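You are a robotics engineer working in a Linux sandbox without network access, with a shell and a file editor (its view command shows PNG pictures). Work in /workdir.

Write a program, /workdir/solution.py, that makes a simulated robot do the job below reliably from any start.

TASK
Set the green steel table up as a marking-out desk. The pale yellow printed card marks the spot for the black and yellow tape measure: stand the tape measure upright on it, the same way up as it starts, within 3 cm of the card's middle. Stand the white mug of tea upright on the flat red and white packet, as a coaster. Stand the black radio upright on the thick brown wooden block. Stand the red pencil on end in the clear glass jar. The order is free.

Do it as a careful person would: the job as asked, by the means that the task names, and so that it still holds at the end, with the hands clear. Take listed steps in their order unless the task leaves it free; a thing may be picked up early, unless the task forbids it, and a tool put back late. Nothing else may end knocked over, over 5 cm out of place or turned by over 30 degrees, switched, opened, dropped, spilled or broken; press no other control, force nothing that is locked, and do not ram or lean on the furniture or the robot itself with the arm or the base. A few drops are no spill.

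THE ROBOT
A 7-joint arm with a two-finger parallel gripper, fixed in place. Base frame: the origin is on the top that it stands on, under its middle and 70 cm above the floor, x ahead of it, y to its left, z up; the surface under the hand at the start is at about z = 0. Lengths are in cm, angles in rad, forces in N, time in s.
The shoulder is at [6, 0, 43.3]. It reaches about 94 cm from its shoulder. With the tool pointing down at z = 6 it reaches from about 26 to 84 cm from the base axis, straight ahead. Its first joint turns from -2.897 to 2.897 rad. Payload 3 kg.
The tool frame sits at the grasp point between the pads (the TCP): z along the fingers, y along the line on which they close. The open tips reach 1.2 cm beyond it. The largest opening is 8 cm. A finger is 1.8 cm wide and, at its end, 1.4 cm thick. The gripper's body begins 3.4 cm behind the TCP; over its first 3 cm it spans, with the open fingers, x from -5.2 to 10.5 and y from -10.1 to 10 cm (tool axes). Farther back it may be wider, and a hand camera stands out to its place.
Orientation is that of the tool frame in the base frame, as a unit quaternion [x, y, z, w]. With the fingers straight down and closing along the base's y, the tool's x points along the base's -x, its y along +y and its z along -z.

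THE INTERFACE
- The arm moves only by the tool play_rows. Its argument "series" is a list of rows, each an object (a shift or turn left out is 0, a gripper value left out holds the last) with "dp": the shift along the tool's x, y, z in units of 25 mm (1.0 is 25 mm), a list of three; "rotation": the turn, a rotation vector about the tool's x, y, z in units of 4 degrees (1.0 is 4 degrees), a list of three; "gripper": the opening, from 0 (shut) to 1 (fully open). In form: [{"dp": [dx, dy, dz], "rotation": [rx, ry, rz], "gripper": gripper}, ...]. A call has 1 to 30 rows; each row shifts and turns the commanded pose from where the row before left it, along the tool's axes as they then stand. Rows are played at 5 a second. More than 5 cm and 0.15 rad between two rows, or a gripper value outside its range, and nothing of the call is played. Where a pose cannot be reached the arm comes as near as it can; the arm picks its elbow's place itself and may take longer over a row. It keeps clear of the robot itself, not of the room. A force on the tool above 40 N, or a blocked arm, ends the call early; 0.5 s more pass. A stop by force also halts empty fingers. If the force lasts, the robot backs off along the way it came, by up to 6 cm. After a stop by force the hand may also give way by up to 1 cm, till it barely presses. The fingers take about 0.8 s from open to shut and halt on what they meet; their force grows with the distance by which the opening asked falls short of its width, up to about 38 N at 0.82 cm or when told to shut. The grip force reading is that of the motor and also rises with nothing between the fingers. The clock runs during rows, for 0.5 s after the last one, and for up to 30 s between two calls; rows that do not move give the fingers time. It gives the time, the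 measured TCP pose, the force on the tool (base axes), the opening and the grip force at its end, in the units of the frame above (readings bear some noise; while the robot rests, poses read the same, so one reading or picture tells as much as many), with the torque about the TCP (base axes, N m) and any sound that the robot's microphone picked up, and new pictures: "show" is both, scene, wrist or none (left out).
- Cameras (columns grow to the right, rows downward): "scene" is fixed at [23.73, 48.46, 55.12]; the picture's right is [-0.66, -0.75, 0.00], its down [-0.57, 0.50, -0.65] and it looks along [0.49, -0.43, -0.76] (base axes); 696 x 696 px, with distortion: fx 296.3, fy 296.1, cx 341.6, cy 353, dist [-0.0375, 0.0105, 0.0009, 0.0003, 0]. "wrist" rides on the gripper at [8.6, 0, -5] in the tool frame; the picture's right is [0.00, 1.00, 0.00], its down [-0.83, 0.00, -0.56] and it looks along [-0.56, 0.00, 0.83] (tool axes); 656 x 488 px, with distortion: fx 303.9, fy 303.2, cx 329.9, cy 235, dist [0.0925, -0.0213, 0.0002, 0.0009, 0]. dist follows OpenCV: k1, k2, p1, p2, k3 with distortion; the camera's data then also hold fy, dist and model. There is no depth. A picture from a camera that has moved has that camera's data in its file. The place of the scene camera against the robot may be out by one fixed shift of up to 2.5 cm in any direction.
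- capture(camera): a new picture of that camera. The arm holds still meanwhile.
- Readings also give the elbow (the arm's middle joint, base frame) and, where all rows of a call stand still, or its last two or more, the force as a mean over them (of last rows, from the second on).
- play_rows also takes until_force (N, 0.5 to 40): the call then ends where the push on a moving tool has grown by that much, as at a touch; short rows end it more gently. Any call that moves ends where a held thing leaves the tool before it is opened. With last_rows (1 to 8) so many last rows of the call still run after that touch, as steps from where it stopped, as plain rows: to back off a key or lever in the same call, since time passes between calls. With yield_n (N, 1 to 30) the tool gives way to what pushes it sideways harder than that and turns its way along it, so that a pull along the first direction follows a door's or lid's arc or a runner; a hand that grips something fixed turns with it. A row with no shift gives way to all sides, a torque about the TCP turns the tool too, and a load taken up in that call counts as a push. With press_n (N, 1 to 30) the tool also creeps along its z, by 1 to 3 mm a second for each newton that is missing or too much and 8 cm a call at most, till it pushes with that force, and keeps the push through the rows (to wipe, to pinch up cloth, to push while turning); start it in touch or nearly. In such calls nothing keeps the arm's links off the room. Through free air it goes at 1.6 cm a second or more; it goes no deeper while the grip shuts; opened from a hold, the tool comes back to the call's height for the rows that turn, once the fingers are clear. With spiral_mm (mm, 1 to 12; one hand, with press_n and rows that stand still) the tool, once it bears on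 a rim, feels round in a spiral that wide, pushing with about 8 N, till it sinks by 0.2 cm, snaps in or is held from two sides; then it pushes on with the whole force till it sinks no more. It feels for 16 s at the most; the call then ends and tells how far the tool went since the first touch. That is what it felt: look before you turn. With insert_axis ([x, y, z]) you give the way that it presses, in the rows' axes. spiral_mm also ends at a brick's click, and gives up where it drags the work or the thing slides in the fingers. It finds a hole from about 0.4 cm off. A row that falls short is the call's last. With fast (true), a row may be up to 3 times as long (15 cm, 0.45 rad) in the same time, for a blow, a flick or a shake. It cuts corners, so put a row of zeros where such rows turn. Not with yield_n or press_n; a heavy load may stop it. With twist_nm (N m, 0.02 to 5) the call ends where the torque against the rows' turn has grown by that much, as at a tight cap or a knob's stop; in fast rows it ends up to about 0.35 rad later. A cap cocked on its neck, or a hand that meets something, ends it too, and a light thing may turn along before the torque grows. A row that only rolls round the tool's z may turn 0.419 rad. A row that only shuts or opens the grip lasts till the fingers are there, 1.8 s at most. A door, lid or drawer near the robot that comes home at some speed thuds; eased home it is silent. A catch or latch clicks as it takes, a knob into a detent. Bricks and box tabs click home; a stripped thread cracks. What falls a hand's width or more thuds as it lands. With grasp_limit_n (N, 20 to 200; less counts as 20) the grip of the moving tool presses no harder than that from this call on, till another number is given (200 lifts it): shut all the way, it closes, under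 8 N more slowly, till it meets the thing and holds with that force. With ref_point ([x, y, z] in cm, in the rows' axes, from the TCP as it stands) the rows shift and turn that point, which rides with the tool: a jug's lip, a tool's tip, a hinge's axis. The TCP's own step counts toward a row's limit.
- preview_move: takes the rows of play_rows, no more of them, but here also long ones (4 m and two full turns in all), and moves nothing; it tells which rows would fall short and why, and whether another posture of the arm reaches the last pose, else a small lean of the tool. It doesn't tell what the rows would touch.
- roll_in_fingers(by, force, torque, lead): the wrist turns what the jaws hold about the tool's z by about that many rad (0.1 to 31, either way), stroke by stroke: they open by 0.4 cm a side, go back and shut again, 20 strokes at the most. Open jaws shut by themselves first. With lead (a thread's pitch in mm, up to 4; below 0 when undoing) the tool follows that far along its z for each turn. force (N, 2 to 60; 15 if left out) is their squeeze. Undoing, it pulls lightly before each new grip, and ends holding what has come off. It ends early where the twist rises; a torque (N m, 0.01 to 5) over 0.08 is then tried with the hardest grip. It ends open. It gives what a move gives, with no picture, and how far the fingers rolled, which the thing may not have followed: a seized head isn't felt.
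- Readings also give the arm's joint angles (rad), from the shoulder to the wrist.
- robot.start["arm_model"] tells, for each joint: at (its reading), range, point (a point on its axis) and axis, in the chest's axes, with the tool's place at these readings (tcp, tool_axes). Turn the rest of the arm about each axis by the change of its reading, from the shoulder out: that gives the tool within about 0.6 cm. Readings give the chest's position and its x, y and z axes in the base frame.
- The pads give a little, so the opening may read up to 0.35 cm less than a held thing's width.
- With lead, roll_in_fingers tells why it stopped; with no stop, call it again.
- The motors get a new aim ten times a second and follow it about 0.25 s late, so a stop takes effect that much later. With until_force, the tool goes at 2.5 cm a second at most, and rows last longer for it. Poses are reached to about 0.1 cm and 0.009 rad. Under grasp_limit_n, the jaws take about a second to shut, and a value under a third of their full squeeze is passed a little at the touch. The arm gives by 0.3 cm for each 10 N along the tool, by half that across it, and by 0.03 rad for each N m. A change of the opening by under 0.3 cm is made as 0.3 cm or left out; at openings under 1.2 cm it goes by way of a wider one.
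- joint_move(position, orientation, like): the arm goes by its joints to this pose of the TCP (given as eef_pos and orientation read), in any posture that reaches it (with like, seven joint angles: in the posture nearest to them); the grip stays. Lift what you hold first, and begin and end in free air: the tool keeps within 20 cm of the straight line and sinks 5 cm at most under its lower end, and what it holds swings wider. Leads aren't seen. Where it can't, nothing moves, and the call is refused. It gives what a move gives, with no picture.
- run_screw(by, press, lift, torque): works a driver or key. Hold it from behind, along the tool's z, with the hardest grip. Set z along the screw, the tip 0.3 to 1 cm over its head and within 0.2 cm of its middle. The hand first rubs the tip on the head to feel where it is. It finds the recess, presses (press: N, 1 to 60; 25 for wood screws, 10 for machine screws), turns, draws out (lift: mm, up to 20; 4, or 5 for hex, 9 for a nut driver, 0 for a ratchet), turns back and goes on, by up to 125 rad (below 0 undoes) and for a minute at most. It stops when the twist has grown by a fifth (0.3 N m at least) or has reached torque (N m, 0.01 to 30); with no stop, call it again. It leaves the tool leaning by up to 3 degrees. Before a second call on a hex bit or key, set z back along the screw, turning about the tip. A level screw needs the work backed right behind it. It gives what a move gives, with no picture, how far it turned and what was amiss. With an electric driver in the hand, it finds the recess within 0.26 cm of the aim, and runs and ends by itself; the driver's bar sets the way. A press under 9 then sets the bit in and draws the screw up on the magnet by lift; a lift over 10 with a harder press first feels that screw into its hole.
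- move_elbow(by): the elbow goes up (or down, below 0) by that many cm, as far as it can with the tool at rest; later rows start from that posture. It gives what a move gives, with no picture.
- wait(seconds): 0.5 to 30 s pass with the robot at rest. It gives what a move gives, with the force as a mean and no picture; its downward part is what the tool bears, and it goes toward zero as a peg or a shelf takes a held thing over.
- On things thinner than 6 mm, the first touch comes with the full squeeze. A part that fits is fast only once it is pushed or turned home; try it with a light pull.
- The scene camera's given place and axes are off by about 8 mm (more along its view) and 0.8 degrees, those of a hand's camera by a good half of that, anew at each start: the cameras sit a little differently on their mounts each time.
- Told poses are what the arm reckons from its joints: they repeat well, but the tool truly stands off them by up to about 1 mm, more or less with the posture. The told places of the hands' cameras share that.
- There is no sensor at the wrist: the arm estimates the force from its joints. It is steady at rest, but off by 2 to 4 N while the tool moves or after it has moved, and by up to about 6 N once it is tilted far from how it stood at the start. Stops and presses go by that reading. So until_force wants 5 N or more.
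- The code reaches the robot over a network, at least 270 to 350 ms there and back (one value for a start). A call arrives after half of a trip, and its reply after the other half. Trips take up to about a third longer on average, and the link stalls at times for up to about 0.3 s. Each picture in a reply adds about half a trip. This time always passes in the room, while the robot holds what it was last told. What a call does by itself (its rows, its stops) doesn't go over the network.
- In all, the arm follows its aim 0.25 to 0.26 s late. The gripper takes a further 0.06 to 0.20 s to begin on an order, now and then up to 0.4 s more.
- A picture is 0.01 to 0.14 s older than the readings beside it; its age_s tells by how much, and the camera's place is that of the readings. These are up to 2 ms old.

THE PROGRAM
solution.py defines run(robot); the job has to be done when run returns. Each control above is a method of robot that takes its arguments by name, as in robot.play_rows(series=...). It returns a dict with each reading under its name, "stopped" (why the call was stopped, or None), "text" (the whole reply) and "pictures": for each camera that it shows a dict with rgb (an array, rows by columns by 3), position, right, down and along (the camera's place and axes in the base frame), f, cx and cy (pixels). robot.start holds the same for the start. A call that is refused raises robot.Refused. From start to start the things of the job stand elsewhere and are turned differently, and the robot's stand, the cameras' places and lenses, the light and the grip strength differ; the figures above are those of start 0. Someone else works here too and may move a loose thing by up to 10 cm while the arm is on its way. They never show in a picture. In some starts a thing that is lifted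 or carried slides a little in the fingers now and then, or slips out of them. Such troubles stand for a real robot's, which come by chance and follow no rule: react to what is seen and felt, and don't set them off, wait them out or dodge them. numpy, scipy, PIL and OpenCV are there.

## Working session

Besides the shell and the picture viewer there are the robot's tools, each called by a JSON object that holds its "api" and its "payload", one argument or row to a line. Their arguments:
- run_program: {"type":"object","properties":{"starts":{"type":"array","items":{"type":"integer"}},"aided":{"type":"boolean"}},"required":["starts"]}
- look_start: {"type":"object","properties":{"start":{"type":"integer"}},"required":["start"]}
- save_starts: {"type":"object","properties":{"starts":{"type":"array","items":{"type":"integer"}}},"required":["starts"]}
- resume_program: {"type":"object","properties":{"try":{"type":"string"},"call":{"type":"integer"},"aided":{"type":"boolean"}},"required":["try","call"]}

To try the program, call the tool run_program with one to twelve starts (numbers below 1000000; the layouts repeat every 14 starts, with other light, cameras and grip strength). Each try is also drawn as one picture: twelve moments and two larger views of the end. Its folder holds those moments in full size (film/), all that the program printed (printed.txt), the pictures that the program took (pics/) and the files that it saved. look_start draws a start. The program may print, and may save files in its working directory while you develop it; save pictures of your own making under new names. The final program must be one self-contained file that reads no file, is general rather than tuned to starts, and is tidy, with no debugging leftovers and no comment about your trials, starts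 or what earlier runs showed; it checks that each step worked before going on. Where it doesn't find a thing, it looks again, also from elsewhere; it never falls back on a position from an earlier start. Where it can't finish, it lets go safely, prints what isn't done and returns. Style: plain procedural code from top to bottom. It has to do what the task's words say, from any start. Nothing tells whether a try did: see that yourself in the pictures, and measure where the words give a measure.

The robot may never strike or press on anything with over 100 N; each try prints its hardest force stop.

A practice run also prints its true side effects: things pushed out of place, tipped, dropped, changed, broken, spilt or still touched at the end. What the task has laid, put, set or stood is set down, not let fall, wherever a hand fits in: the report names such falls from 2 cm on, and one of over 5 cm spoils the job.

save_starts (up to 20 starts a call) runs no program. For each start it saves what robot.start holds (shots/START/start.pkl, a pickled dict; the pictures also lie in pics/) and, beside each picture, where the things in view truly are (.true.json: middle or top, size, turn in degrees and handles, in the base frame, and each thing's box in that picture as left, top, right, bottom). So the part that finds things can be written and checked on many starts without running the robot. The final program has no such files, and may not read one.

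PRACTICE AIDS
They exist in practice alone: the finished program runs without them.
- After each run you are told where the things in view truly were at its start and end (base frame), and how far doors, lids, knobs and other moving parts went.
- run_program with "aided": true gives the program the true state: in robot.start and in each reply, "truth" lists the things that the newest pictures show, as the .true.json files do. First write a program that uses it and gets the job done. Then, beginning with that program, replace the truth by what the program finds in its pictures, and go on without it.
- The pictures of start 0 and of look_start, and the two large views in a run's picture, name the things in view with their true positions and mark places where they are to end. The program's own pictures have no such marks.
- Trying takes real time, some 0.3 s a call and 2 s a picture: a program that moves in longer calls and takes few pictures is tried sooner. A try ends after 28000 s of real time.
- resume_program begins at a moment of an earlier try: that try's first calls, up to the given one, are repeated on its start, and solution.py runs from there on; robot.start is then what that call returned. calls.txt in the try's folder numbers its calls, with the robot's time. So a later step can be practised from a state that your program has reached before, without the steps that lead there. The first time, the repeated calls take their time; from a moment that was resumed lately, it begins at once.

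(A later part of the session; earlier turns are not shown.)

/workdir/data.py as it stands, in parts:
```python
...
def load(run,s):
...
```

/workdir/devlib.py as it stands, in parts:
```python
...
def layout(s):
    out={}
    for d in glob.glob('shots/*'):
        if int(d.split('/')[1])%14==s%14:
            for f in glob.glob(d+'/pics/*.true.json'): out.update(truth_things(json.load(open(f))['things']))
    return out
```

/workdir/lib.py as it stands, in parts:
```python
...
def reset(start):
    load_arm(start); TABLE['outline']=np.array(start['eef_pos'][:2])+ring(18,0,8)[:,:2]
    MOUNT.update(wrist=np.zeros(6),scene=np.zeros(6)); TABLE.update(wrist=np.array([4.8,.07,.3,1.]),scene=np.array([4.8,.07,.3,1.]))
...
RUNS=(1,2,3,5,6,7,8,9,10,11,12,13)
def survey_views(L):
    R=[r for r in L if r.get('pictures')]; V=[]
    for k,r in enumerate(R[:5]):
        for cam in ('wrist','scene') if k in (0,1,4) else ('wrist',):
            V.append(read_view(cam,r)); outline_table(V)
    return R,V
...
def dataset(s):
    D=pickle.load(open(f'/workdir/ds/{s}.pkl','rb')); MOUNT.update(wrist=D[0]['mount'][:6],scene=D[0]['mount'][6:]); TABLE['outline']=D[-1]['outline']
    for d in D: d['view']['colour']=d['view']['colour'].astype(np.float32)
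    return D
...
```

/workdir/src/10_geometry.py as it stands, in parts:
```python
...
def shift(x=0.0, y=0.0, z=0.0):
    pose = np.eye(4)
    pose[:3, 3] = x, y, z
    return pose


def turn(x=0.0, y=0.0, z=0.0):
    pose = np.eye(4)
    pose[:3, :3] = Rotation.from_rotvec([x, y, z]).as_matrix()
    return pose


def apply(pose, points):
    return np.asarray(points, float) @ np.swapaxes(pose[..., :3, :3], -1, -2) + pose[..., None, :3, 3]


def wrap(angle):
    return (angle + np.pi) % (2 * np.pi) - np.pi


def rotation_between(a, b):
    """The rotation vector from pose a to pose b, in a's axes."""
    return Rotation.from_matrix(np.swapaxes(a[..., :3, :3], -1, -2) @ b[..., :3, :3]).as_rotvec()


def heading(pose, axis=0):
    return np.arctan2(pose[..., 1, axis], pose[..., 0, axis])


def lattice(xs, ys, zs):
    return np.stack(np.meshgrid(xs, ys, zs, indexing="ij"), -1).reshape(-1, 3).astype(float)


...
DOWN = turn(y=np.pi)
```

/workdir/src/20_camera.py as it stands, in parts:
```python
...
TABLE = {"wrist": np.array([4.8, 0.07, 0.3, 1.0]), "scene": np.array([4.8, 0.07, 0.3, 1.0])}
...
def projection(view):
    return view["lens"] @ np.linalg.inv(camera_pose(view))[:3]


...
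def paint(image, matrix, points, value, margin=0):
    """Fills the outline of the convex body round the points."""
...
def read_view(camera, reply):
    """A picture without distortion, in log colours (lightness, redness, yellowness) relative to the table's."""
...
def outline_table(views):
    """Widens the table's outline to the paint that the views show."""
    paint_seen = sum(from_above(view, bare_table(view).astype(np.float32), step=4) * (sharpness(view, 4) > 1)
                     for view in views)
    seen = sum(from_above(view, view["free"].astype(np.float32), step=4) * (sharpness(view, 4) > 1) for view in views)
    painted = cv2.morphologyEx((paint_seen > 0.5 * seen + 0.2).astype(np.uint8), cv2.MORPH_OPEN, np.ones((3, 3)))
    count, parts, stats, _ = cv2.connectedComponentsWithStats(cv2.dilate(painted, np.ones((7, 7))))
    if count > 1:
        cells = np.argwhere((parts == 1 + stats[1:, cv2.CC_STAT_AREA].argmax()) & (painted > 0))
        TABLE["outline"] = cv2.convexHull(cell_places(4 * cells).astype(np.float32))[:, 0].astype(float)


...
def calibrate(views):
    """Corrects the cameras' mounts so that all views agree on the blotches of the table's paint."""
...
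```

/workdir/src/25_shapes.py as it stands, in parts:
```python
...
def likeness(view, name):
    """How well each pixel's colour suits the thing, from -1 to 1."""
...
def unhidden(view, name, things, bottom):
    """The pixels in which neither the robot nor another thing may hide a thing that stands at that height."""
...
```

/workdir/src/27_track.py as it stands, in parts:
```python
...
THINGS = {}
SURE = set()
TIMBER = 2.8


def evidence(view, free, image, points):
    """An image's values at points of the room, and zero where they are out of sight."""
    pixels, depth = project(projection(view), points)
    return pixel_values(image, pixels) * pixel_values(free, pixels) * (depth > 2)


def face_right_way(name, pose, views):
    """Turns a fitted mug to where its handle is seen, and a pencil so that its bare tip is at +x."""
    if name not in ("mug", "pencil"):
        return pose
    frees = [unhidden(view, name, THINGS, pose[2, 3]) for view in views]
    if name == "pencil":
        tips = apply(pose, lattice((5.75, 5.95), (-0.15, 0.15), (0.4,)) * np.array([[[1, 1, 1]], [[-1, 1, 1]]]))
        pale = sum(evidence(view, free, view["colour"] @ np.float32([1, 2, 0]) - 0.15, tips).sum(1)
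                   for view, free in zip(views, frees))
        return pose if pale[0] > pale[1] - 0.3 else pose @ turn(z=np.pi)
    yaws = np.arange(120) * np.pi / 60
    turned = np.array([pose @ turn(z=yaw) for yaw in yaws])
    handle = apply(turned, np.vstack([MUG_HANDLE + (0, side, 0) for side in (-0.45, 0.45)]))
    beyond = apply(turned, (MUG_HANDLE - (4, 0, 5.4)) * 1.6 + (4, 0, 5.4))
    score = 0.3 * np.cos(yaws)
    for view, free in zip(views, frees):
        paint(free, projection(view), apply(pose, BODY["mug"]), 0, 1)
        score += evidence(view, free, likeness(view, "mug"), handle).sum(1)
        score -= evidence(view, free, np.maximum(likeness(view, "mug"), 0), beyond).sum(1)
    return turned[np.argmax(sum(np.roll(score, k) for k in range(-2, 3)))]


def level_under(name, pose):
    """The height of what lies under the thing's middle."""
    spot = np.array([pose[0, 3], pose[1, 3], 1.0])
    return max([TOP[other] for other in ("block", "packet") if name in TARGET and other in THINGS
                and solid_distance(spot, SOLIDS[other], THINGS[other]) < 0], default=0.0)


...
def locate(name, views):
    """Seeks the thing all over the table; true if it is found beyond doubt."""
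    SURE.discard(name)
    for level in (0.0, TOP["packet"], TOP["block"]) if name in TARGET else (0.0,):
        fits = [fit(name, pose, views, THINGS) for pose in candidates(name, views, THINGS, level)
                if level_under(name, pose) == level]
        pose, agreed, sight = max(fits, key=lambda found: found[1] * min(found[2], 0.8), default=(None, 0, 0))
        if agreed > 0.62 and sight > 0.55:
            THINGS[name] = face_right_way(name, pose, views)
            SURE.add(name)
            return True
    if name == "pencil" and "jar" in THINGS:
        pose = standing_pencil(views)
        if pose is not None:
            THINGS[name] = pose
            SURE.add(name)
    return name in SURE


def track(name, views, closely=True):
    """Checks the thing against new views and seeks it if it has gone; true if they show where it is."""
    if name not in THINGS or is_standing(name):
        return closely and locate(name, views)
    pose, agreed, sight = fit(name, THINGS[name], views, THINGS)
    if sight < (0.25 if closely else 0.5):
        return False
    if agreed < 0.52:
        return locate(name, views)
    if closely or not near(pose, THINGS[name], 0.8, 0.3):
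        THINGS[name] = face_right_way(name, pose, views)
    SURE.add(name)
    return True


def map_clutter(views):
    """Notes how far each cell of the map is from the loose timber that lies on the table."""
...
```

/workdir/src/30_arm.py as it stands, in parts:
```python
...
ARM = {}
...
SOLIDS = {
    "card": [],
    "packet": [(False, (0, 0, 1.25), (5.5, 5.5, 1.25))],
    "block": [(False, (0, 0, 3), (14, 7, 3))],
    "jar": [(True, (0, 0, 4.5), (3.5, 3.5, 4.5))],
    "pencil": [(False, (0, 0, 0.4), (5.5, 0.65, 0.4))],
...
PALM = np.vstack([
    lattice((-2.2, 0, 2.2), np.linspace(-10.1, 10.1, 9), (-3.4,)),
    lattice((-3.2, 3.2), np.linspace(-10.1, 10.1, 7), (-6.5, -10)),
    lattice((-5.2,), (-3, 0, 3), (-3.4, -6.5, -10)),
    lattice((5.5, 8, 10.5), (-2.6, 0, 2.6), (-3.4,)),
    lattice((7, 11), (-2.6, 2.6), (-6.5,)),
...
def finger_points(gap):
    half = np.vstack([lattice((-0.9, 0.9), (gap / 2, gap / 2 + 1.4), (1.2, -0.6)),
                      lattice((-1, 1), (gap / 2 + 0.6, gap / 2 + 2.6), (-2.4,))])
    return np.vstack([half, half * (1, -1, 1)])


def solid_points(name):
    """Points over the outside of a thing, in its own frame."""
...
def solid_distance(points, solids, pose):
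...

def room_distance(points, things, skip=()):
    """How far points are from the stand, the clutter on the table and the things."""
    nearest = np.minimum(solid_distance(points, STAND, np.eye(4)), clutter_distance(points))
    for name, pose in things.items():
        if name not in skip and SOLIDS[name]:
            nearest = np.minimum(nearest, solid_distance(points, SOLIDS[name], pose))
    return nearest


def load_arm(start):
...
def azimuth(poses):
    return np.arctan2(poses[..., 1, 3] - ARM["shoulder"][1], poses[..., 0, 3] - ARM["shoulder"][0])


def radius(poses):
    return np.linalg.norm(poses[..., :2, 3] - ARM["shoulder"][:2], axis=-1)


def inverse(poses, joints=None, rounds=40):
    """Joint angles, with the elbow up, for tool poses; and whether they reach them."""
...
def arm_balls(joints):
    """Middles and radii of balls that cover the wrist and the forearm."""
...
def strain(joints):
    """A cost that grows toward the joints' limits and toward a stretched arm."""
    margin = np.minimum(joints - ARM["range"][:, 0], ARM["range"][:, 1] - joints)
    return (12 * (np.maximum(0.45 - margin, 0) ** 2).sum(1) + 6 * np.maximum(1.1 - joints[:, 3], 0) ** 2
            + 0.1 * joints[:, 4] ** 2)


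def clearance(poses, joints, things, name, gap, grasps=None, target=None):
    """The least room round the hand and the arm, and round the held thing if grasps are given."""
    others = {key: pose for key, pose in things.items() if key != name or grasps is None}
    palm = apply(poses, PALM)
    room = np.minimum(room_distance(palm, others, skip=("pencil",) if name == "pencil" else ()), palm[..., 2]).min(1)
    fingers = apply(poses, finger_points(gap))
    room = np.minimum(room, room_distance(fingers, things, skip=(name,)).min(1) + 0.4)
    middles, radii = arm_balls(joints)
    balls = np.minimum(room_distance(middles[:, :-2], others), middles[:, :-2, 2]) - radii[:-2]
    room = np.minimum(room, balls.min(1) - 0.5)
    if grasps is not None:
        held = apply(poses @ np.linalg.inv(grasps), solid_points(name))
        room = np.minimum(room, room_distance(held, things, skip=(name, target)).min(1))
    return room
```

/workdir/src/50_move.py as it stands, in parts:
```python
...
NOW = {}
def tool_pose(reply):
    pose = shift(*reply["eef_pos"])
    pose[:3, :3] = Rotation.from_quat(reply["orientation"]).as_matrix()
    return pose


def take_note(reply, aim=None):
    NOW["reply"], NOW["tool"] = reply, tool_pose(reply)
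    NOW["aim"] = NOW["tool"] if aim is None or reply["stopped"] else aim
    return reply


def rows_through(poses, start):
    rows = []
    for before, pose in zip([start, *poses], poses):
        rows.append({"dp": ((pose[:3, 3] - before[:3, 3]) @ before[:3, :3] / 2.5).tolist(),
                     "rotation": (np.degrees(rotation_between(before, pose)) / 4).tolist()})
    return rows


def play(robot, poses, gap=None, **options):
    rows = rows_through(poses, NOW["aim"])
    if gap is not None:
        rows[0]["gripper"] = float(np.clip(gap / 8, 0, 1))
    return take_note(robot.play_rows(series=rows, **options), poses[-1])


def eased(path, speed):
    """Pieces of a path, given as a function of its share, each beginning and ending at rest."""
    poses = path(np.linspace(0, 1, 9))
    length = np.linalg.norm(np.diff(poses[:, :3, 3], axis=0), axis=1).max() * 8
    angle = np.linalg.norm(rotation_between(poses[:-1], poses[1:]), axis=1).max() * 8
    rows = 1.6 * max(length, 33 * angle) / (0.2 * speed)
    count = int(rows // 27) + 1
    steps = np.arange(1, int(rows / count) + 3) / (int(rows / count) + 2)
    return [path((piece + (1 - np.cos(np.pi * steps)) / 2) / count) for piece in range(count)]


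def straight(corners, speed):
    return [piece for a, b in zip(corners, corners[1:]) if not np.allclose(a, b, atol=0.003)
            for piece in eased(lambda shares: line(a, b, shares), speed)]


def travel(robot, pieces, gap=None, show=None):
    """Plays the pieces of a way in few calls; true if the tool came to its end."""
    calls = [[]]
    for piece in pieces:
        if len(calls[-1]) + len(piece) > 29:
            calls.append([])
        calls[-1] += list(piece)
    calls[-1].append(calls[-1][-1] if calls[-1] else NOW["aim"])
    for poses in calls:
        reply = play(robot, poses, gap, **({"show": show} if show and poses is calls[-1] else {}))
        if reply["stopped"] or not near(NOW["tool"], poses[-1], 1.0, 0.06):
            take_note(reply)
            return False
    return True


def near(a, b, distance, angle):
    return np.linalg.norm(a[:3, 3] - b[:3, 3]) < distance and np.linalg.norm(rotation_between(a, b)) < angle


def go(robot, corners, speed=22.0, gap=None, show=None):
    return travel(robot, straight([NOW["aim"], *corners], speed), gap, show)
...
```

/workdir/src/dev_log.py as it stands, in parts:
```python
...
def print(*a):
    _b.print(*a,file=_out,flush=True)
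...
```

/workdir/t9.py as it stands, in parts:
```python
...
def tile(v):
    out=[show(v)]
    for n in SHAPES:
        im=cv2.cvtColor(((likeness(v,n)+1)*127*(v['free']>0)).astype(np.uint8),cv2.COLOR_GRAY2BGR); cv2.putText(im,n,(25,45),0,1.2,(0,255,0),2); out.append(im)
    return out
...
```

View /workdir/v/a.png

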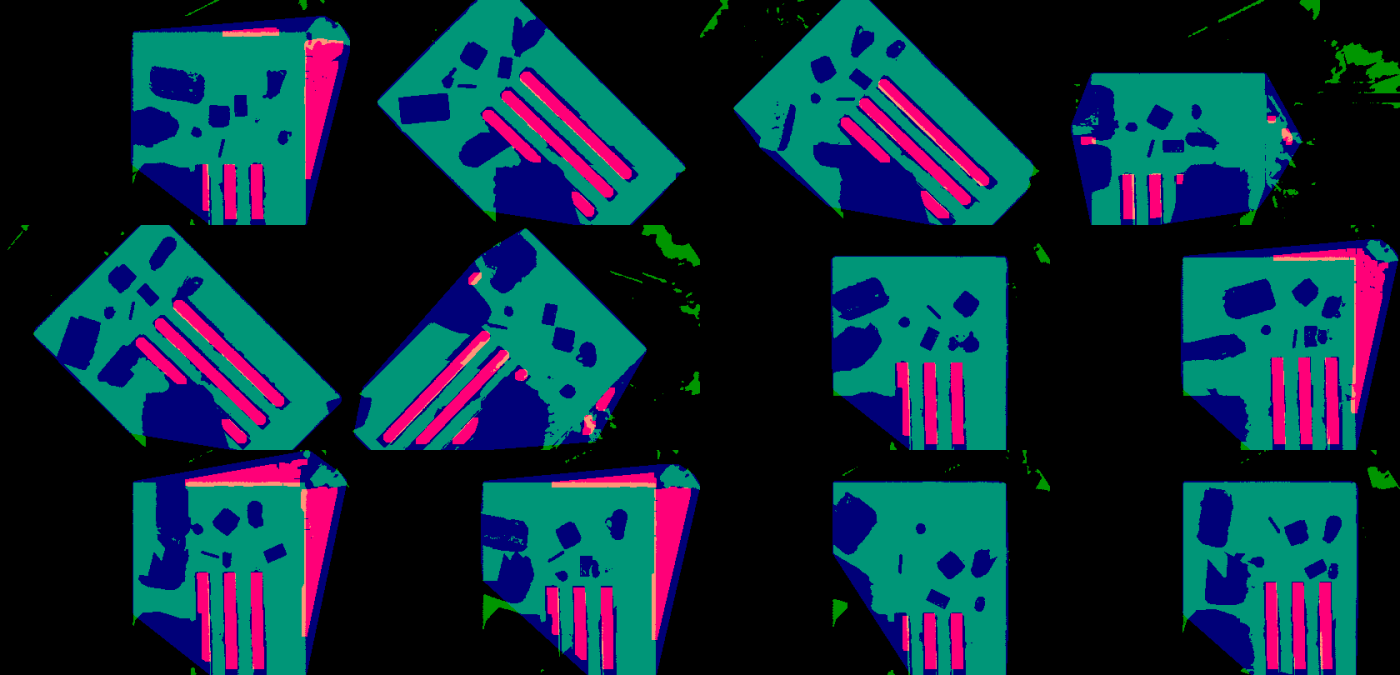

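```bash
cd /workdir && python3 - <<'E'
s=open('src/20_camera.py').read()
s=s.replace('''cv2.MORPH_OPEN, np.ones((3, 3)))
    count, parts, stats, _ = cv2.connectedComponentsWithStats(cv2.dilate(painted, np.ones((7, 7))))''','''cv2.MORPH_OPEN, np.ones((5, 5)))
    count, parts, stats, _ = cv2.connectedComponentsWithStats(painted)''')
s=s.replace("np.argwhere((parts == 1 + stats[1:, cv2.CC_STAT_AREA].argmax()) & (painted > 0))","np.argwhere(parts == 1 + stats[1:, cv2.CC_STAT_AREA].argmax())")
open('src/20_camera.py','w').write(s)
s=open('src/27_track.py').read()
a=s.index('def face_right_way'); b=s.index('def level_under')
s=s[:a]+'''def settle(name, pose, views):
    """Notes a thing's place, the mug turned to where its handle is seen and the pencil with its bare tip at +x."""
    if name in ("mug", "pencil"):
        count = 120 if name == "mug" else 2
        turned = np.array([pose @ turn(z=2 * np.pi * k / count) for k in range(count)])
        score = 0.6 * FACING[name] if name in SURE else np.zeros(count)
        for view in views:
            free = unhidden(view, name, THINGS, pose[2, 3])
            if name == "pencil":
                tips = apply(turned, lattice((5.75, 5.95), (-0.15, 0.15), (0.4,)))
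                score += evidence(view, free, view["colour"] @ np.float32([1, 2, 0]) - 0.15, tips).sum(1)
            else:
                paint(free, projection(view), apply(pose, BODY["mug"]), 0, 1)
                handle = apply(turned, np.vstack([MUG_HANDLE + (0, side, 0) for side in (-0.45, 0.45)]))
                beyond = apply(turned, (MUG_HANDLE - (4, 0, 5.4)) * 1.6 + (4, 0, 5.4))
                seen = (evidence(view, free, likeness(view, name), handle).sum(1)
                        - evidence(view, free, np.maximum(likeness(view, name), 0), beyond).sum(1))
                score += sum(np.roll(seen, k) * (3 - abs(k)) for k in range(-2, 3))
        pose, FACING[name] = turned[np.argmax(score)], np.roll(score, -np.argmax(score))
    THINGS[name] = pose
    SURE.add(name)


'''+s[b:]
s=s.replace('''            THINGS[name] = face_right_way(name, pose, views)
            SURE.add(name)
''','''            settle(name, pose, views)
''')
s=s.replace('''    if closely or not near(pose, THINGS[name], 0.8, 0.3):
        THINGS[name] = face_right_way(name, pose, views)
    SURE.add(name)
''','''    if closely or name not in SURE or not near(pose, THINGS[name], 0.8, 0.3):
        settle(name, pose, views)
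''')
s=s.replace("SURE = set()\n","SURE = set()\nFACING = {}\n")
open('src/27_track.py','w').write(s)

s=open('src/30_arm.py').read()
a=s.index('def clearance')
s=s[:a]+'''def clearance(poses, joints, things, name, grasps=None, target=None):
    """The least room round the hand and the arm, and round the held thing if grasps are given."""
    others = {key: pose for key, pose in things.items() if key != name}
    palm, (middles, radii) = apply(poses, PALM), arm_balls(joints)
    middles, radii = middles[:, :-2], radii[:-2] + 0.5
    rooms = [room_distance(palm, others), palm[..., 2], room_distance(middles, others) - radii, middles[..., 2] - radii,
             room_distance(apply(poses, finger_points(OPENING[name])), others) + 0.4]
    if grasps is not None:
        rooms.append(room_distance(apply(poses @ np.linalg.inv(grasps), solid_points(name)), others, skip=target))
    elif name in things:
        rooms += [3 * solid_distance(palm, SOLIDS[name], things[name]) - 1,
                  solid_distance(middles, SOLIDS[name], things[name]) - radii]
    return np.hstack(rooms).min(1)
'''
s=s.replace("def room_distance(points, things, skip=()):","def room_distance(points, things, skip=None):").replace("if name not in skip and SOLIDS[name]:","if name != skip and SOLIDS[name]:")
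open('src/30_arm.py','w').write(s)
E
cat > src/40_plan.py <<'E'
# ---------------------------------------------------------------------------
# Choosing grasps, places and the ways between them
# ---------------------------------------------------------------------------

TARGET = {"mug": "packet", "tape": "card", "pencil": "jar", "radio": "block"}
TOP = {"block": 6.0, "packet": 2.5, "card": 0.1, "jar": 0.4}
OPENING = {"radio": 4.6, "mug": 3.2, "tape": 6.2, "pencil": 3.6}
HOVER = 9.0
STATION_HEIGHT = 40.0
LEAST_ROOM = 0.5


def degrees(first, last, step):
    return np.radians(np.arange(first, last + 1, step))


def tip_depth(tilt):
    """How far the fingertips reach below the TCP when the tool tilts about the line on which they close."""
    return 1.2 * np.cos(tilt) + 0.9 * abs(np.sin(tilt))


def grasp_choices(name):
    """Tool poses in the thing's frame, each with a cost."""
    choices = []
    if name == "tape":
        for flip, pitch in product((0, np.pi), degrees(-60, 60, 10)):
            choices.append((shift(z=3.2) @ turn(z=flip) @ DOWN @ turn(y=pitch) @ shift(z=-1.3), abs(pitch)))
    elif name == "radio":
        # Held straight, the fingers shut under the bar, which then hangs on them; a rolled hand can only pinch it.
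        for flip, pitch in product((0, np.pi), degrees(-5, 15, 5)):
            choices.append((shift(z=15.8 + tip_depth(pitch)) @ turn(z=flip) @ DOWN @ turn(y=pitch), 3 * abs(pitch)))
        for flip, pitch, roll in product((0, np.pi), degrees(-10, 20, 5), degrees(-30, 30, 10)):
            grasp = shift(z=18.4) @ turn(z=flip) @ turn(x=roll) @ DOWN @ turn(y=pitch) @ shift(z=0.3 - abs(pitch))
            choices.append((grasp, 12 + 2 * abs(pitch) + 5 * abs(roll)))
    elif name == "mug":
        for spot, flip, pitch in product(degrees(45, 315, 15), (0, np.pi), degrees(-40, 40, 10)):
            grasp = turn(z=spot) @ shift(3.75, 0, 9.5) @ turn(z=np.pi / 2 + flip) @ DOWN
            depth = 2.3 - 2.1 * abs(pitch)
            choices.append((grasp @ shift(-0.3 * pitch, 0, depth) @ turn(y=pitch), 4 * abs(pitch)))
    elif name == "pencil":
        for end, flip, lean in product((0, np.pi), (0, np.pi), degrees(0, 35, 5)):
            grasp = turn(z=end) @ shift(4.4 + np.sin(lean), 0, tip_depth(lean) + 0.1) @ turn(y=lean) @ turn(z=flip) @ DOWN
            choices.append((grasp, end / 2 + 3 * abs(lean - 0.3)))
    return choices


def spare_grasp_choices(name):
    """Further grasps that serve to bring a thing to a better spot on the table."""
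    choices = []
    if name == "mug":
        for flip, lean in product((0, np.pi), degrees(30, 80, 5)):
            choices.append((shift(7.2, 0, 6.2) @ turn(y=lean) @ turn(z=flip) @ DOWN, abs(lean - 0.9)))
    elif name == "pencil":
        for along, flip, lean, roll in product((-5, -2.5, 0, 2.5, 5), (0, np.pi), degrees(-60, 60, 15), degrees(-12, 12, 12)):
            height = tip_depth(lean) + 2.6 * abs(np.sin(roll)) + 0.1
            grasp = shift(along + np.sin(lean), 0, height) @ turn(x=roll) @ turn(y=lean) @ turn(z=flip) @ DOWN
            choices.append((grasp, abs(lean) + 0.1 * abs(along) + 12 * abs(roll)))
    return choices


def goal_choices(name, target_pose, grasp):
    """Poses in which the thing may end on its target, each with a cost."""
    base = target_pose @ shift(z=TOP[TARGET[name]])
    if name == "radio":
        return [(base @ shift(x, y) @ turn(z=flip + yaw), abs(x) + abs(y) + 12 * abs(yaw))
                for x, y, flip, yaw in product((0, -1.5, 1.5), (0, -1.5, 1.5), (0, np.pi), degrees(-7, 7, 7))
                if not (y and yaw)]
    upright = np.eye(4)
    if name == "pencil":
        upright = shift(z=5.5) @ turn(y=-np.sign(grasp[0, 3]) * np.pi / 2) @ shift(z=-0.4)
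    return [(base @ turn(z=yaw) @ upright, 0.0) for yaw in degrees(0, 345, 15)]


def raised(poses, by):
    poses = poses.copy()
    poses[..., 2, 3] += by
    return poses


def backed_off(poses, by):
    """The poses drawn back, half upward and half along the fingers."""
    way = np.array([0, 0, 1.0]) - poses[..., :3, 2]
    poses = poses.copy()
    poses[..., :3, 3] += by * way / np.linalg.norm(way, axis=-1, keepdims=True)
    return poses


def station(poses):
    """The poses lifted clear of everything and drawn in to an easy reach."""
    scale = np.clip(radius(poses), 42, 66) / radius(poses)
    poses = poses.copy()
    poses[..., :2, 3] = ARM["shoulder"][:2] + (poses[..., :2, 3] - ARM["shoulder"][:2]) * scale[..., None]
    poses[..., 2, 3] = STATION_HEIGHT
    return poses


def way_out(pose):
    """Corners of the empty hand's way from a grasp up to its station."""
    hover = backed_off(pose, HOVER)
    above = backed_off(hover, max(0.0, 26 - hover[2, 3]))
    return [pose, hover, above, station(above)]


def line(a, b, shares):
    spin = rotation_between(a, b)
    poses = np.tile(a, (len(shares), 1, 1))
    poses[:, :3, :3] = a[:3, :3] @ Rotation.from_rotvec(np.outer(shares, spin)).as_matrix()
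    poses[:, :3, 3] += np.outer(shares, b[:3, 3] - a[:3, 3])
    return poses


def sample(corners, count=3):
    return np.vstack([line(a, b, np.arange(1, count + 1) / count) for a, b in zip(corners, corners[1:])])


def swing(a, b, yaw, shares):
    """Poses from a to b round the robot, turning about the vertical by about yaw."""
    yaw += wrap(heading(b, 1) - heading(a, 1) - yaw)
    poses = line(a, turn(z=-yaw) @ b, shares)
    poses[:, :3, :3] = Rotation.from_rotvec(np.outer(shares, (0, 0, yaw))).as_matrix() @ poses[:, :3, :3]
    angle = azimuth(a) + shares * (azimuth(b) - azimuth(a))
    reach = radius(a) + shares * (radius(b) - radius(a))
    poses[:, :2, 3] = ARM["shoulder"][:2] + reach[:, None] * np.stack([np.cos(angle), np.sin(angle)], 1)
    return poses


def carry_ends(name, start, grasp, goal, lift):
    """The tool poses between which the thing is swung, with its underside no lower than lift."""
    place = goal @ grasp
    height = max(tool[2, 3] + max(0.0, lift - apply(tool @ np.linalg.inv(grasp), solid_points(name))[:, 2].min())
                 for tool in (start, place))
    up = raised(start, height - start[2, 3])
    up[:2, 3] += np.clip(33 - radius(up), 0, 3) * (up[:2, 3] - ARM["shoulder"][:2]) / radius(up)
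    return up, raised(place, height - place[2, 3])


def rate(poses, things, name, grasps=None, target=None):
    """Joint angles for the poses and their costs, infinite where out of reach or too tight."""
    joints, reached = inverse(poses)
    cost = np.full(len(poses), np.inf)
    if reached.any():
        room = clearance(poses[reached], joints[reached], things, name, None if grasps is None else grasps[reached], target)
        cost[reached] = np.where(room > LEAST_ROOM, strain(joints[reached]) + 0.8 * np.maximum(2.2 - room, 0) ** 2, np.inf)
    return joints, cost


def follow(paths, joints, things, name, grasps=None, target=None):
    """The least room along each path (minus infinity where the arm cannot follow it), and the last joint angles."""
    room = np.full(len(paths), np.inf)
    for step in range(paths.shape[1]):
        before = joints
        joints, reached = inverse(paths[:, step], joints, 14)
        reached &= np.abs(joints - before).max(1) < 1.0
        here = clearance(paths[:, step], joints, things, name, grasps, target)
        room = np.minimum(room, np.where(reached, here, -np.inf))
    return room, joints


def plan_picks(name, things, choices, most=16):
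    """The best grasps that the hand can come down to, with the arm's postures there and at the station."""
    if not choices:
        return []
    grasps, costs = (np.array(column) for column in zip(*choices))
    starts = things[name] @ grasps
    joints, cost = rate(starts, things, name)
    best = [i for i in np.argsort(cost + costs)[:3 * most] if np.isfinite(cost[i])]
    if not best:
        return []
    room, high = follow(np.array([sample(way_out(starts[i])) for i in best]), joints[best], things, name)
    return [dict(name=name, grasp=grasps[i], start=starts[i], joints=joints[i], posture=posture, cost=cost[i] + costs[i])
            for i, free, posture in zip(best, room, high) if free > LEAST_ROOM][:most]


def plan_carry(picks, things, target, spots=(), slide=False, most=40):
    """Ways to take the thing from each pick to its target, or to spots on the table; the best first."""
    if not picks:
        return []
    name = picks[0]["name"]
    plans = [dict(pick, goal=goal, target=target, cost=pick["cost"] + cost) for pick in picks
             for goal, cost in (goal_choices(name, things[target], pick["grasp"]) if target else spots)]
    places = np.array([plan["goal"] @ plan["grasp"] for plan in plans])
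    joints, costs = rate(places, things, name, np.array([plan["grasp"] for plan in plans]), target)
    for plan, place, there, cost in zip(plans, places, joints, costs):
        twist = there[6] - plan["joints"][6]
        plan.update(place=place, cost=plan["cost"] + cost + 0.3 * abs(twist),
                    yaw=azimuth(place) - azimuth(plan["start"]) - twist)
    plans = sorted((plan for plan in plans if np.isfinite(plan["cost"])), key=lambda plan: plan["cost"])[:most]
    lowest = 11.5 if target == "jar" else max(TOP.get(target, 0), TIMBER) + 2.5
    others, good = {key: pose for key, pose in things.items() if key != name}, []
    for lift in (0.0,) if slide else lowest + np.array([0, 4, 8, 12, 17, 23]):
        extra = 0.08 * max(0.0, lift - lowest)
        if not plans or good and good[0]["cost"] < plans[0]["cost"] + extra:
            break
        ends = [carry_ends(name, plan["start"], plan["grasp"], plan["goal"], lift) for plan in plans]
        joints, held = (np.array([plan[key] for plan in plans]) for key in ("joints", "grasp"))
        up = np.array([sample([plan["start"], a]) for plan, (a, _) in zip(plans, ends)])
        across = np.array([swing(a, b, plan["yaw"], np.arange(1, 15) / 14) for plan, (a, b) in zip(plans, ends)])
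        down = np.array([sample([b, plan["place"]], 4) for plan, (_, b) in zip(plans, ends)])
        out = np.array([sample(way_out(plan["place"]), 2) for plan in plans])
        room_up, joints = follow(up, joints, things, name, held, target)
        room_across, joints = follow(across, joints, things, name, held)
        room_down, joints = follow(down, joints, things, name, held, target)
        room_out, _ = follow(out, joints, others, name)
        clear = np.min([room_up, room_across - (0 if slide else 1.2), room_down, room_out], axis=0) > LEAST_ROOM
        good += [dict(plan, lift=lift, cost=plan["cost"] + extra) for plan, ok in zip(plans, clear) if ok]
        good.sort(key=lambda plan: plan["cost"])
        plans = [plan for plan, ok in zip(plans, clear) if not ok]
    return good


def plan_job(name, things):
    """Ways to pick the thing up and set it on its target, the best first."""
    return plan_carry(plan_picks(name, things, grasp_choices(name)), things, TARGET[name])


def free_spots(name, things, yaws, most=12):
    """Clear, well reached poses on the table near the thing, each with a cost."""
    here = things[name]
    spots = np.array([shift(x, y, 0) for x, y, _ in lattice(*[np.arange(-28, 29, 4)] * 2, (0,)) + here[:3, 3]])
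    others = {key: pose for key, pose in things.items() if key != name}
    room = room_distance(spots[:, :3, 3], others)
    if "card" in things:
        room = np.minimum(room, np.linalg.norm(spots[:, :2, 3] - things["card"][:2, 3], axis=1) - 6)
    room -= np.linalg.norm(BODY[name][:, :2], axis=1).max()
    inside = np.array([cv2.pointPolygonTest(TABLE["outline"].astype(np.float32), spot[:2, 3].tolist(), True) for spot in spots])
    cost = (0.08 * np.linalg.norm(spots[:, :2, 3] - here[:2, 3], axis=1) + 0.3 * np.maximum(9 - room, 0)
            + 0.3 * np.maximum(np.abs(radius(spots) - 58) - 18, 0))
    best = [i for i in np.argsort(cost) if room[i] > 1.5 and inside[i] > (16 if name == "radio" else 9)][:most]
    return [(spots[i] @ turn(z=heading(here, 1) - np.pi / 2 + yaw), cost[i] + 0.3 * abs(yaw)) for i in best for yaw in yaws]


def plan_detour(name, things):
    """A way to bring a thing to a spot from which its job can be done; the mug may be slid there by its handle."""
    turns = degrees(-90, 90, 45)
    attempts = [(grasp_choices(name), turns, False), (spare_grasp_choices(name), turns, False)]
    if name == "mug":
        attempts[1] = (spare_grasp_choices(name), (0.0,), True)
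    for choices, yaws, slide in attempts:
        picks, spots, tried = plan_picks(name, things, choices, 6), free_spots(name, things, yaws), []
        for plan in plan_carry(picks, things, None, spots, slide, 80) if spots else ():
            if len(tried) < 10 and not any(near(plan["goal"], goal, 5, 0.5) for goal in tried):
                tried.append(plan["goal"])
                if plan_job(name, {**things, name: plan["goal"]}):
                    return [plan]
    return []


def plan_order(todo, things, known):
    """The easiest order of the jobs and its cost; known holds what has been worked out already."""
    if todo and todo not in known:
        options = []
        for name in todo:
            plans = plan_job(name, things)
            goal = plans[0]["goal"] if plans else goal_choices(name, things[TARGET[name]], shift(1))[0][0]
            cost, rest = plan_order(tuple(other for other in todo if other != name), {**things, name: goal}, known)
            options.append((cost + (plans[0]["cost"] if plans else 40), [name, *rest]))
        known[todo] = min(options, key=lambda option: round(option[0], 1))
    return known.get(todo, (0.0, []))
E
python3 - <<'E'
s=open('/workdir/src/50_move.py').read()
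a=s.index('def play('); b=s.index('def eased')
s=s[:a]+'''def play(robot, poses, gap=None, **options):
    """Moves the tool through the poses; true if it came to the last one without a stop."""
    rows = rows_through(poses, NOW["aim"])
    if gap is not None:
        rows[0]["gripper"] = float(np.clip(gap / 8, 0, 1))
    try:
        reply = robot.play_rows(series=rows, **options)
    except robot.Refused:
        return False
    return take_note(reply, poses[-1])


'''+s[b:]
a=s.index('def take_note'); b=s.index('def rows_through')
s=s[:a]+'''def take_note(reply, aim):
    """Keeps a reply and the pose from which the next rows start; true if the tool is where it was sent."""
    tool = tool_pose(reply)
    arrived = not reply["stopped"] and near(tool, aim, 1.0, 0.08)
    NOW.update(reply=reply, tool=tool, aim=aim if arrived else tool)
    return arrived


'''+s[b:]
a=s.index('def travel'); 
s=s[:a]+'''def travel(robot, pieces, gap=None, **options):
    """Plays the pieces of a way in few calls; true if the tool came to its end."""
    calls = []
    for piece in pieces:
        if not calls or len(calls[-1]) + len(piece) > 30:
            calls.append([])
        calls[-1] += list(piece)
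    return all(play(robot, poses, gap, **options) for poses in calls)


def go(robot, corners, speed=22.0, gap=None, **options):
    return travel(robot, straight([NOW["aim"], *corners], speed), gap, **options)


def in_reach(robot, poses):
    """Asks the robot whether it can pass through the poses from where it is."""
    try:
        return "short" not in robot.preview_move(series=rows_through(poses, NOW["aim"]))["text"]
    except robot.Refused:
        return False


def jump(robot, pose, joints):
    """Goes by the joints to a pose high over the table, in a posture like the given one."""
    try:
        reply = robot.joint_move(position=pose[:3, 3].tolist(), like=[float(angle) for angle in joints],
                                 orientation=Rotation.from_matrix(pose[:3, :3]).as_quat().tolist())
    except robot.Refused:
        return False
    return take_note(reply, pose)


def rise(robot):
    """Takes the empty hand up to its station."""
    return NOW["tool"][2, 3] > STATION_HEIGHT - 3 or go(robot, way_out(NOW["aim"])[1:])


def feel_down(robot, depth, force):
    """Lowers the tool gently by at most depth; true if it met something."""
    count = min(30, int(np.ceil(depth / 0.15)))
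    play(robot, line(NOW["aim"], raised(NOW["aim"], -depth), np.arange(1, count + 1) / count), until_force=force)
    return bool(NOW["reply"]["stopped"])


def set_gap(robot, gap):
    play(robot, [NOW["aim"]] * 3, gap)
    return NOW["reply"]["finger_gap"]
'''
open('/workdir/src/50_move.py','w').write(s)
s=open('/workdir/src/10_geometry.py').read()
s=s.replace('''def heading(''','''def near(a, b, distance, angle):
    return np.linalg.norm(a[:3, 3] - b[:3, 3]) < distance and np.linalg.norm(rotation_between(a, b)) < angle


def heading(''')
open('/workdir/src/10_geometry.py','w').write(s)
E
cat > tplan.py <<'E'
from lib import *
def setup(s):
    """truth layout with a clutter map and outline from a similar run"""
    if os.path.exists(f'ds/table{s}.pkl'):
        st,tb=pickle.load(open(f'ds/table{s}.pkl','rb')); load_arm(st); TABLE.update(tb)
    elif s in RUNS:
        L=load('004',s); reset(L[0]); R,V=survey_views(L); calibrate(V); THINGS.clear(); THINGS.update(dataset(s)[4]['T']); outline_table(V); map_clutter(V)
        st={k:v for k,v in L[0].items() if k!='pictures'}; pickle.dump((st,dict(TABLE)),open(f'ds/table{s}.pkl','wb'))
    else:
        st=pickle.load(open(f'shots/{s}/start.pkl','rb')); reset(st); V=[]
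        for c in('wrist','scene'): V.append(read_view(c,st)); outline_table(V)
        THINGS.clear(); THINGS.update(layout(s)); map_clutter(V)
    T=layout(s)
    if s in RUNS: T=pickle.load(open(f'ds/T{s}.pkl','rb')) if os.path.exists(f'ds/T{s}.pkl') else dataset(s)[4]['T']; pickle.dump(T,open(f'ds/T{s}.pkl','wb'))
    return T
def desc(p):
    g=p['grasp']; return '%s c%.1f z%.1f ax%s lift%.0f'%(p['name'],p['cost'],g[2,3],g[:3,2].round(2),p['lift'])
if __name__=='__main__':
  for s in map(int,sys.argv[1:]):
    T=setup(s); t=time.time()
    todo=tuple(n for n in TARGET if TARGET[n] in T and n in T)
    c,order=plan_order(todo,T,{}); print(s,'%.0fs'%(time.time()-t),'cost %.1f'%c,end=': ')
    for n in order:
        P=plan_job(n,T)
        if not P:
            P=plan_detour(n,T); print('DETOUR',desc(P[0]) if P else 'NONE '+n,end=' ')
            if not P: continue
            print((P[0]['goal']-T[n])[:2,3],end=' '); T[n]=P[0]['goal']; P=plan_job(n,T)
        print(desc(P[0]),end=' | '); T[n]=P[0]['goal']
    print(flush=True)
E
export OMP_NUM_THREADS=1; python3 tplan.py 0 1 2 3 4 5 6 > o1.txt 2>&1 & python3 tplan.py 7 8 9 10 11 12 13 > o2.txt 2>&1; wait; cat o1.txt o2.txt
```

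```text
0 18s cost 6.4: pencil c2.8 z1.3 ax[-0.  0. -1.] lift12 | mug c0.0 z7.2 ax[ 0.  0. -1.] lift5 | tape c0.5 z4.5 ax[-0.17  0.   -0.98] lift5 | radio c3.1 z17.1 ax[ 0.09 -0.   -1.  ] lift8 | 
1 26s cost 4.7: pencil c2.6 z1.5 ax[-0.26  0.   -0.97] lift12 | mug c0.3 z7.2 ax[ 0.  0. -1.] lift5 | tape c0.2 z4.5 ax[ 0.  0. -1.] lift5 | radio c1.6 z17.0 ax[-0.  0. -1.] lift8 | 
2 23s cost 11.0: mug c0.8 z7.2 ax[-0. -0. -1.] lift5 | tape c5.1 z4.0 ax[ 0.77 -0.   -0.64] lift5 | pencil c3.8 z1.5 ax[ 0.26 -0.   -0.97] lift12 | radio c1.3 z17.0 ax[ 0.  0. -1.] lift8 | 
3 39s cost 18.2: tape c0.7 z4.5 ax[ 0.17  0.   -0.98] lift5 | pencil c2.4 z1.5 ax[-0.26  0.   -0.97] lift12 | mug c0.0 z7.2 ax[-0.  0. -1.] lift5 | radio c15.1 z18.4 ax[ 0.26 -0.   -0.97] lift20 | 
4 18s cost 43.1: tape c0.1 z4.5 ax[ 0.  0. -1.] lift5 | radio c0.7 z17.0 ax[-0.  0. -1.] lift8 | pencil c2.2 z1.5 ax[-0.26  0.   -0.97] lift12 | DETOUR mug c5.4 z6.2 ax[-0.64  0.   -0.77] lift0 [-16.   4.] mug c0.0 z7.2 ax[-0.  0. -1.] lift5 | 
5 20s cost 44.0: tape c0.1 z4.5 ax[-0.  0. -1.] lift5 | mug c1.7 z7.6 ax[-0.12  0.12 -0.98] lift5 | pencil c2.3 z1.5 ax[-0.26  0.   -0.97] lift12 | DETOUR NONE radio 
6 22s cost 9.2: pencil c4.3 z1.5 ax[ 0.26 -0.   -0.97] lift12 | mug c4.6 z8.3 ax[-0.35 -0.35 -0.87] lift5 | tape c0.0 z4.5 ax[ 0.  0. -1.] lift5 | radio c0.2 z17.0 ax[-0.  0. -1.] lift8 | 
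7 28s cost 9.5: tape c1.4 z4.4 ax[-0.34  0.   -0.94] lift13 | mug c0.0 z7.2 ax[-0. -0. -1.] lift5 | radio c3.1 z17.1 ax[-0.09  0.   -1.  ] lift8 | pencil c5.0 z1.5 ax[ 0.26 -0.   -0.97] lift12 | 
8 23s cost 3.7: mug c0.3 z7.2 ax[-0. -0. -1.] lift5 | tape c0.0 z4.5 ax[ 0.  0. -1.] lift5 | pencil c2.3 z1.5 ax[-0.26  0.   -0.97] lift12 | radio c1.1 z17.0 ax[ 0.  0. -1.] lift8 | 
9 23s cost 6.4: mug c2.7 z7.9 ax[-0.24  0.24 -0.94] lift5 | tape c0.0 z4.5 ax[ 0.  0. -1.] lift5 | pencil c2.6 z1.4 ax[-0.17  0.   -0.98] lift12 | radio c1.1 z17.0 ax[ 0.  0. -1.] lift8 | 
10 21s cost 5.3: mug c0.6 z7.2 ax[-0. -0. -1.] lift5 | tape c0.2 z4.5 ax[ 0.  0. -1.] lift5 | pencil c3.9 z1.5 ax[ 0.26 -0.   -0.97] lift12 | radio c0.6 z17.0 ax[-0.  0. -1.] lift8 | 
11 20s cost 7.0: tape c0.1 z4.5 ax[ 0.  0. -1.] lift5 | pencil c3.6 z1.4 ax[-0.09  0.   -1.  ] lift12 | mug c0.5 z7.2 ax[ 0. -0. -1.] lift5 | radio c2.7 z17.1 ax[ 0.09 -0.   -1.  ] lift8 | 
12 24s cost 18.1: mug c0.0 z7.2 ax[ 0. -0. -1.] lift5 | tape c0.0 z4.5 ax[ 0.  0. -1.] lift5 | pencil c2.8 z1.4 ax[-0.09  0.   -1.  ] lift12 | radio c15.3 z18.4 ax[ 0.34 -0.   -0.94] lift8 | 
13 22s cost 8.9: mug c3.9 z8.3 ax[-0.35  0.35 -0.87] lift5 | tape c0.0 z4.5 ax[ 0.  0. -1.] lift5 | pencil c2.6 z1.5 ax[-0.26  0.   -0.97] lift12 | radio c2.3 z17.1 ax[-0.09  0.   -1.  ] lift8 | 
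```

```bash
cd /workdir && cat > t18.py <<'E'
from tplan import *
for s in (3,12,5):
    T=setup(s)
    for n in('radio','block','jar'): print(s,n,T[n][:3,3],'yaw %.0f r %.1f az %.0f'%(np.degrees(heading(T[n])),radius(T[n]),np.degrees(azimuth(T[n]))))
    ch=[]
    for flip,pitch,roll in product((0,np.pi),degrees(-15,25,5),degrees(-20,20,5)):
        ch.append((shift(z=18.4)@turn(z=flip)@turn(x=roll)@shift(z=-2.6+tip_depth(pitch))@DOWN@turn(y=pitch),flip,pitch,roll))
    G=np.array([c[0] for c in ch])
    for what,P in(('pick',T['radio']),('place',T['block']@shift(z=6))):
        j,ok=inverse(P@G); room=clearance(P@G,j,{**T,'radio':P},'radio')
        print(what); 
        M=np.where(ok,room,-9).reshape(2,9,9)
        for a in range(9): print('  p%3d'%(-15+5*a),' '.join('%4.1f'%x if x>-9 else '   .' for x in M[0,a]),' | ',' '.join('%4.1f'%x if x>-9 else '   .' for x in M[1,a]))
print(ARM['range'])
E
python3 t18.py
```

```text
3 radio [22.7 23.7  0. ] yaw -98 r 29.0 az 55
3 block [39.5 57.8  0. ] yaw -14 r 66.8 az 60
3 jar [55.6 35.3  0. ] yaw 0 r 60.9 az 35
pick
  p-15    .    .    . -3.1 -3.1 -3.1 -3.1 -3.1 -3.1  |  -3.1 -3.1    .    . -3.1 -3.1 -3.1 -3.1 -3.1
  p-10    .    .    .    . -1.0 -1.0 -1.0 -1.1 -1.1  |  -1.1 -1.1    .    . -1.0 -1.0 -1.0 -1.1 -1.1
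  p -5    .    .    .    .    .  1.0  0.9  0.9  0.7  |   0.7  0.9  0.9 -0.1    .  1.0  0.9  0.9  0.7
  p  0    .    .    .    .    .    .  0.4  0.6  0.7  |   0.7  0.6  0.4    .    .    .  2.8  2.7  2.5
  p  5    .    .    .    .    . -0.1  1.3  1.6  1.4  |   1.0  1.1  1.5  1.7    .  1.7  1.6  1.6  1.4
  p 10    .    .    .    .    .    .    .  0.3  0.2  |   0.2  0.3  0.4  0.4  0.5  0.4  0.4  0.3  0.2
  p 15    .    .    .    .    .    .    . -1.0 -1.0  |  -1.0 -1.0 -0.9 -0.9 -0.9 -0.9 -0.9 -1.0 -1.0
  p 20    .    .    .    .    .    .    .    . -2.4  |  -2.4 -2.4 -2.4 -2.3 -2.3 -2.3 -2.4 -2.4 -2.4
  p 25    .    .    .    .    .    .    .    .    .  |  -2.8 -2.9 -3.0 -3.0 -3.1 -3.0 -3.0 -2.9 -2.8
place
  p-15 -3.1 -3.1 -3.1 -3.1 -3.1 -3.1 -3.1 -3.1 -3.1  |  -3.1 -3.1 -3.1 -3.1 -3.1 -3.1 -3.1 -3.1 -3.1
  p-10 -1.1 -1.1 -1.0 -1.0 -1.0 -1.0 -1.0 -1.1 -1.1  |  -1.1 -1.1 -1.0 -1.0 -1.0 -1.0 -1.0 -1.1 -1.1
  p -5  0.7  0.9  0.9  1.0  1.0  1.0  0.9  0.9  0.7  |   0.7  0.9  0.9  1.0  1.0  1.0  0.9  0.9  0.7
  p  0  2.5  2.7  2.8  2.9  2.9  2.9  2.8  2.7  2.5  |   2.5  2.7  2.8  2.9  2.9  2.9  2.8  2.7  2.5
  p  5  1.4  1.6  1.6  1.7  1.7  1.7  1.6  1.6  1.4  |   1.4  1.6  1.6  1.7  1.7  1.7  1.6  1.6  1.4
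  p 10  0.2  0.3  0.4  0.4  0.5  0.4  0.4  0.3  0.2  |   0.2  0.3  0.4  0.4  0.5  0.4  0.4  0.3  0.2
  p 15 -1.0 -1.0 -0.9 -0.9 -0.9 -0.9 -0.9 -1.0 -1.0  |  -1.0 -1.0 -0.9 -0.9 -0.9 -0.9 -0.9 -1.0 -1.0
  p 20 -2.4 -2.4 -2.4 -2.3 -2.3 -2.3 -2.4 -2.4 -2.4  |  -2.4 -2.4 -2.4 -2.3 -2.3 -2.3 -2.4 -2.4 -2.4
  p 25 -2.8 -2.9 -3.0 -3.0 -3.1 -3.0 -3.0 -2.9 -2.8  |  -2.8 -2.9 -3.0 -3.0 -3.1 -3.0 -3.0 -2.9 -2.8
12 radio [29.   9.3  0. ] yaw -178 r 24.8 az 22
12 block [67.  12.7  0. ] yaw -38 r 62.3 az 12
12 jar [ 67.1 -27.8   0. ] yaw 115 r 67.1 az -24
pick
  p-15    .    .    .    .    .    . -3.1 -3.1 -3.1  |     .    .    .    .    .    .    . -3.1 -3.1
  p-10    .    .    .    .    .    .    .    . -1.1  |     .    .    .    .    .    . -1.0 -1.1    .
  p -5    .    .    .    .    .    .    .    .    .  |     .    .    .    .    .    .    .    .    .
  p  0    .    .    .    .    .    .    .    .    .  |     .    .    .    .    .    .    .    .    .
  p  5    .    .    .    .    .    .    .    .    .  |     .    .    .    .    .    .    .    .    .
  p 10    .    .    .    .    .    .    .    .    .  |   0.2    .    .    .    .    .    .    .    .
  p 15    .    .    .    .    . -0.9    .    .    .  |  -1.0 -1.0 -0.9    .    .    .    .    . -1.0
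  p 20    .    .    .    . -2.3 -2.3    .    .    .  |  -2.4 -2.4 -2.4 -2.3 -2.3 -2.3 -2.4 -2.4 -2.4
  p 25    .    .    .    . -3.1    .    .    .    .  |  -2.8 -2.9 -3.0 -3.0 -3.1 -3.0 -3.0 -2.9 -2.8
place
  p-15 -3.1 -3.1 -3.1 -3.1 -3.1 -3.1 -3.1 -3.1 -3.1  |  -3.1 -3.1 -3.1 -3.1 -3.1 -3.1 -3.1 -3.1 -3.1
  p-10 -1.1 -1.1 -1.0 -1.0 -1.0 -1.0 -1.0 -1.1 -1.1  |  -1.1 -1.1 -1.0 -1.0 -1.0 -1.0 -1.0 -1.1 -1.1
  p -5  0.7  0.9  0.9  1.0  1.0  1.0  0.9  0.9  0.7  |   0.7  0.9  0.9  1.0  1.0  1.0  0.9  0.9  0.7
  p  0  2.5  2.7  2.8  2.9  2.9  2.9  2.8  2.7  2.5  |   2.5  2.7  2.8  2.9  2.9  2.9  2.8  2.7  2.5
  p  5  1.4  1.6  1.6  1.7  1.7  1.7  1.6  1.6  1.4  |   1.4  1.6  1.6  1.7  1.7  1.7  1.6  1.6  1.4
  p 10  0.2  0.3  0.4  0.4  0.5  0.4  0.4  0.3  0.2  |   0.2  0.3  0.4  0.4  0.5  0.4  0.4  0.3  0.2
  p 15 -1.0 -1.0 -0.9 -0.9 -0.9 -0.9 -0.9 -1.0 -1.0  |  -1.0 -1.0 -0.9 -0.9 -0.9 -0.9 -0.9 -1.0 -1.0
  p 20 -2.4 -2.4 -2.4 -2.3 -2.3 -2.3 -2.4 -2.4 -2.4  |  -2.4 -2.4 -2.4 -2.3 -2.3 -2.3 -2.4 -2.4 -2.4
  p 25 -2.8 -2.9 -3.0 -3.0 -3.1 -3.0 -3.0 -2.9 -2.8  |  -2.8 -2.9 -3.0 -3.0 -3.1 -3.0 -3.0 -2.9 -2.8
5 radio [15.  75.9  0. ] yaw 0 r 76.4 az 83
5 block [47.  74.7  0. ] yaw 0 r 85.2 az 61
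5 jar [38.5 54.9  0. ] yaw 178 r 63.8 az 59
pick
  p-15    .    . -3.1 -3.1 -3.1 -3.1 -3.1 -3.1 -3.1  |  -3.1 -3.1 -3.1 -3.1 -3.1 -3.1    .    .    .
  p-10    .    . -1.0 -1.0 -1.0 -1.0 -1.0 -1.1 -1.1  |  -1.1 -1.1 -1.0 -1.0 -1.0 -1.0 -1.0    .    .
  p -5    .    .  0.9  1.0  1.0  1.0  0.9  0.9  0.7  |   0.7  0.9  0.9  1.0  1.0  1.0  0.9    .    .
  p  0    .    .  2.8  2.9  2.9  2.9  2.8  2.7  2.5  |   2.5  2.7  2.8  2.9  2.9  2.9  2.8    .    .
  p  5    .    .  1.6  1.7  1.7  1.7  1.6  1.6  1.4  |   1.4  1.6  1.6  1.7  1.7  1.7  1.6    .    .
  p 10    .    .  0.4  0.4  0.5  0.4  0.4  0.3  0.2  |   0.2  0.3  0.4  0.4  0.5  0.4  0.4    .    .
  p 15    .    .    . -0.9 -0.9 -0.9 -0.9 -1.0 -1.0  |  -1.0 -1.0 -0.9 -0.9 -0.9 -0.9 -0.9    .    .
  p 20    .    .    . -2.3 -2.3 -2.3 -2.4 -2.4 -2.4  |  -2.4 -2.4 -2.4 -2.3 -2.3 -2.3 -2.4    .    .
  p 25    .    .    . -3.0 -3.1 -3.0 -3.0 -2.9 -2.8  |  -2.8 -2.9 -3.0 -3.0 -3.1 -3.0 -3.0    .    .
place
  p-15    .    .    .    .    .    . -3.1 -3.1 -3.1  |     .    .    .    .    .    .    .    .    .
  p-10    .    .    .    .    .    .    . -1.1 -1.1  |     .    .    .    .    .    .    .    .    .
  p -5    .    .    .    .    .    .    .  0.9  0.7  |     .    .    .    .    .    .    .    .    .
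  p  0    .    .    .    .    .    .    .    .  2.5  |   2.5    .    .    .    .    .    .    .    .
  p  5    .    .    .    .    .    .    .    .    .  |   1.4  1.6    .    .    .    .    .    .    .
  p 10    .    .    .    .    .    .    .    .    .  |   0.2  0.3    .    .    .    .    .    .    .
  p 15    .    .    .    .    .    .    .    .    .  |  -1.0 -1.0 -0.9    .    .    .    .    .    .
  p 20    .    .    .    .    .    .    .    .    .  |  -2.4 -2.4 -2.4    .    .    .    .    .    .
  p 25    .    .    .    .    .    .    .    .    .  |  -2.8 -2.9 -3.0 -3.0    .    .    .    .    .
[[-2.86  2.86]
 [-1.73  1.73]
 [-2.86  2.86]
 [ 0.1   3.04]
 [-2.86  2.86]
 [-0.58  3.12]
 [-3.65  2.08]]
```

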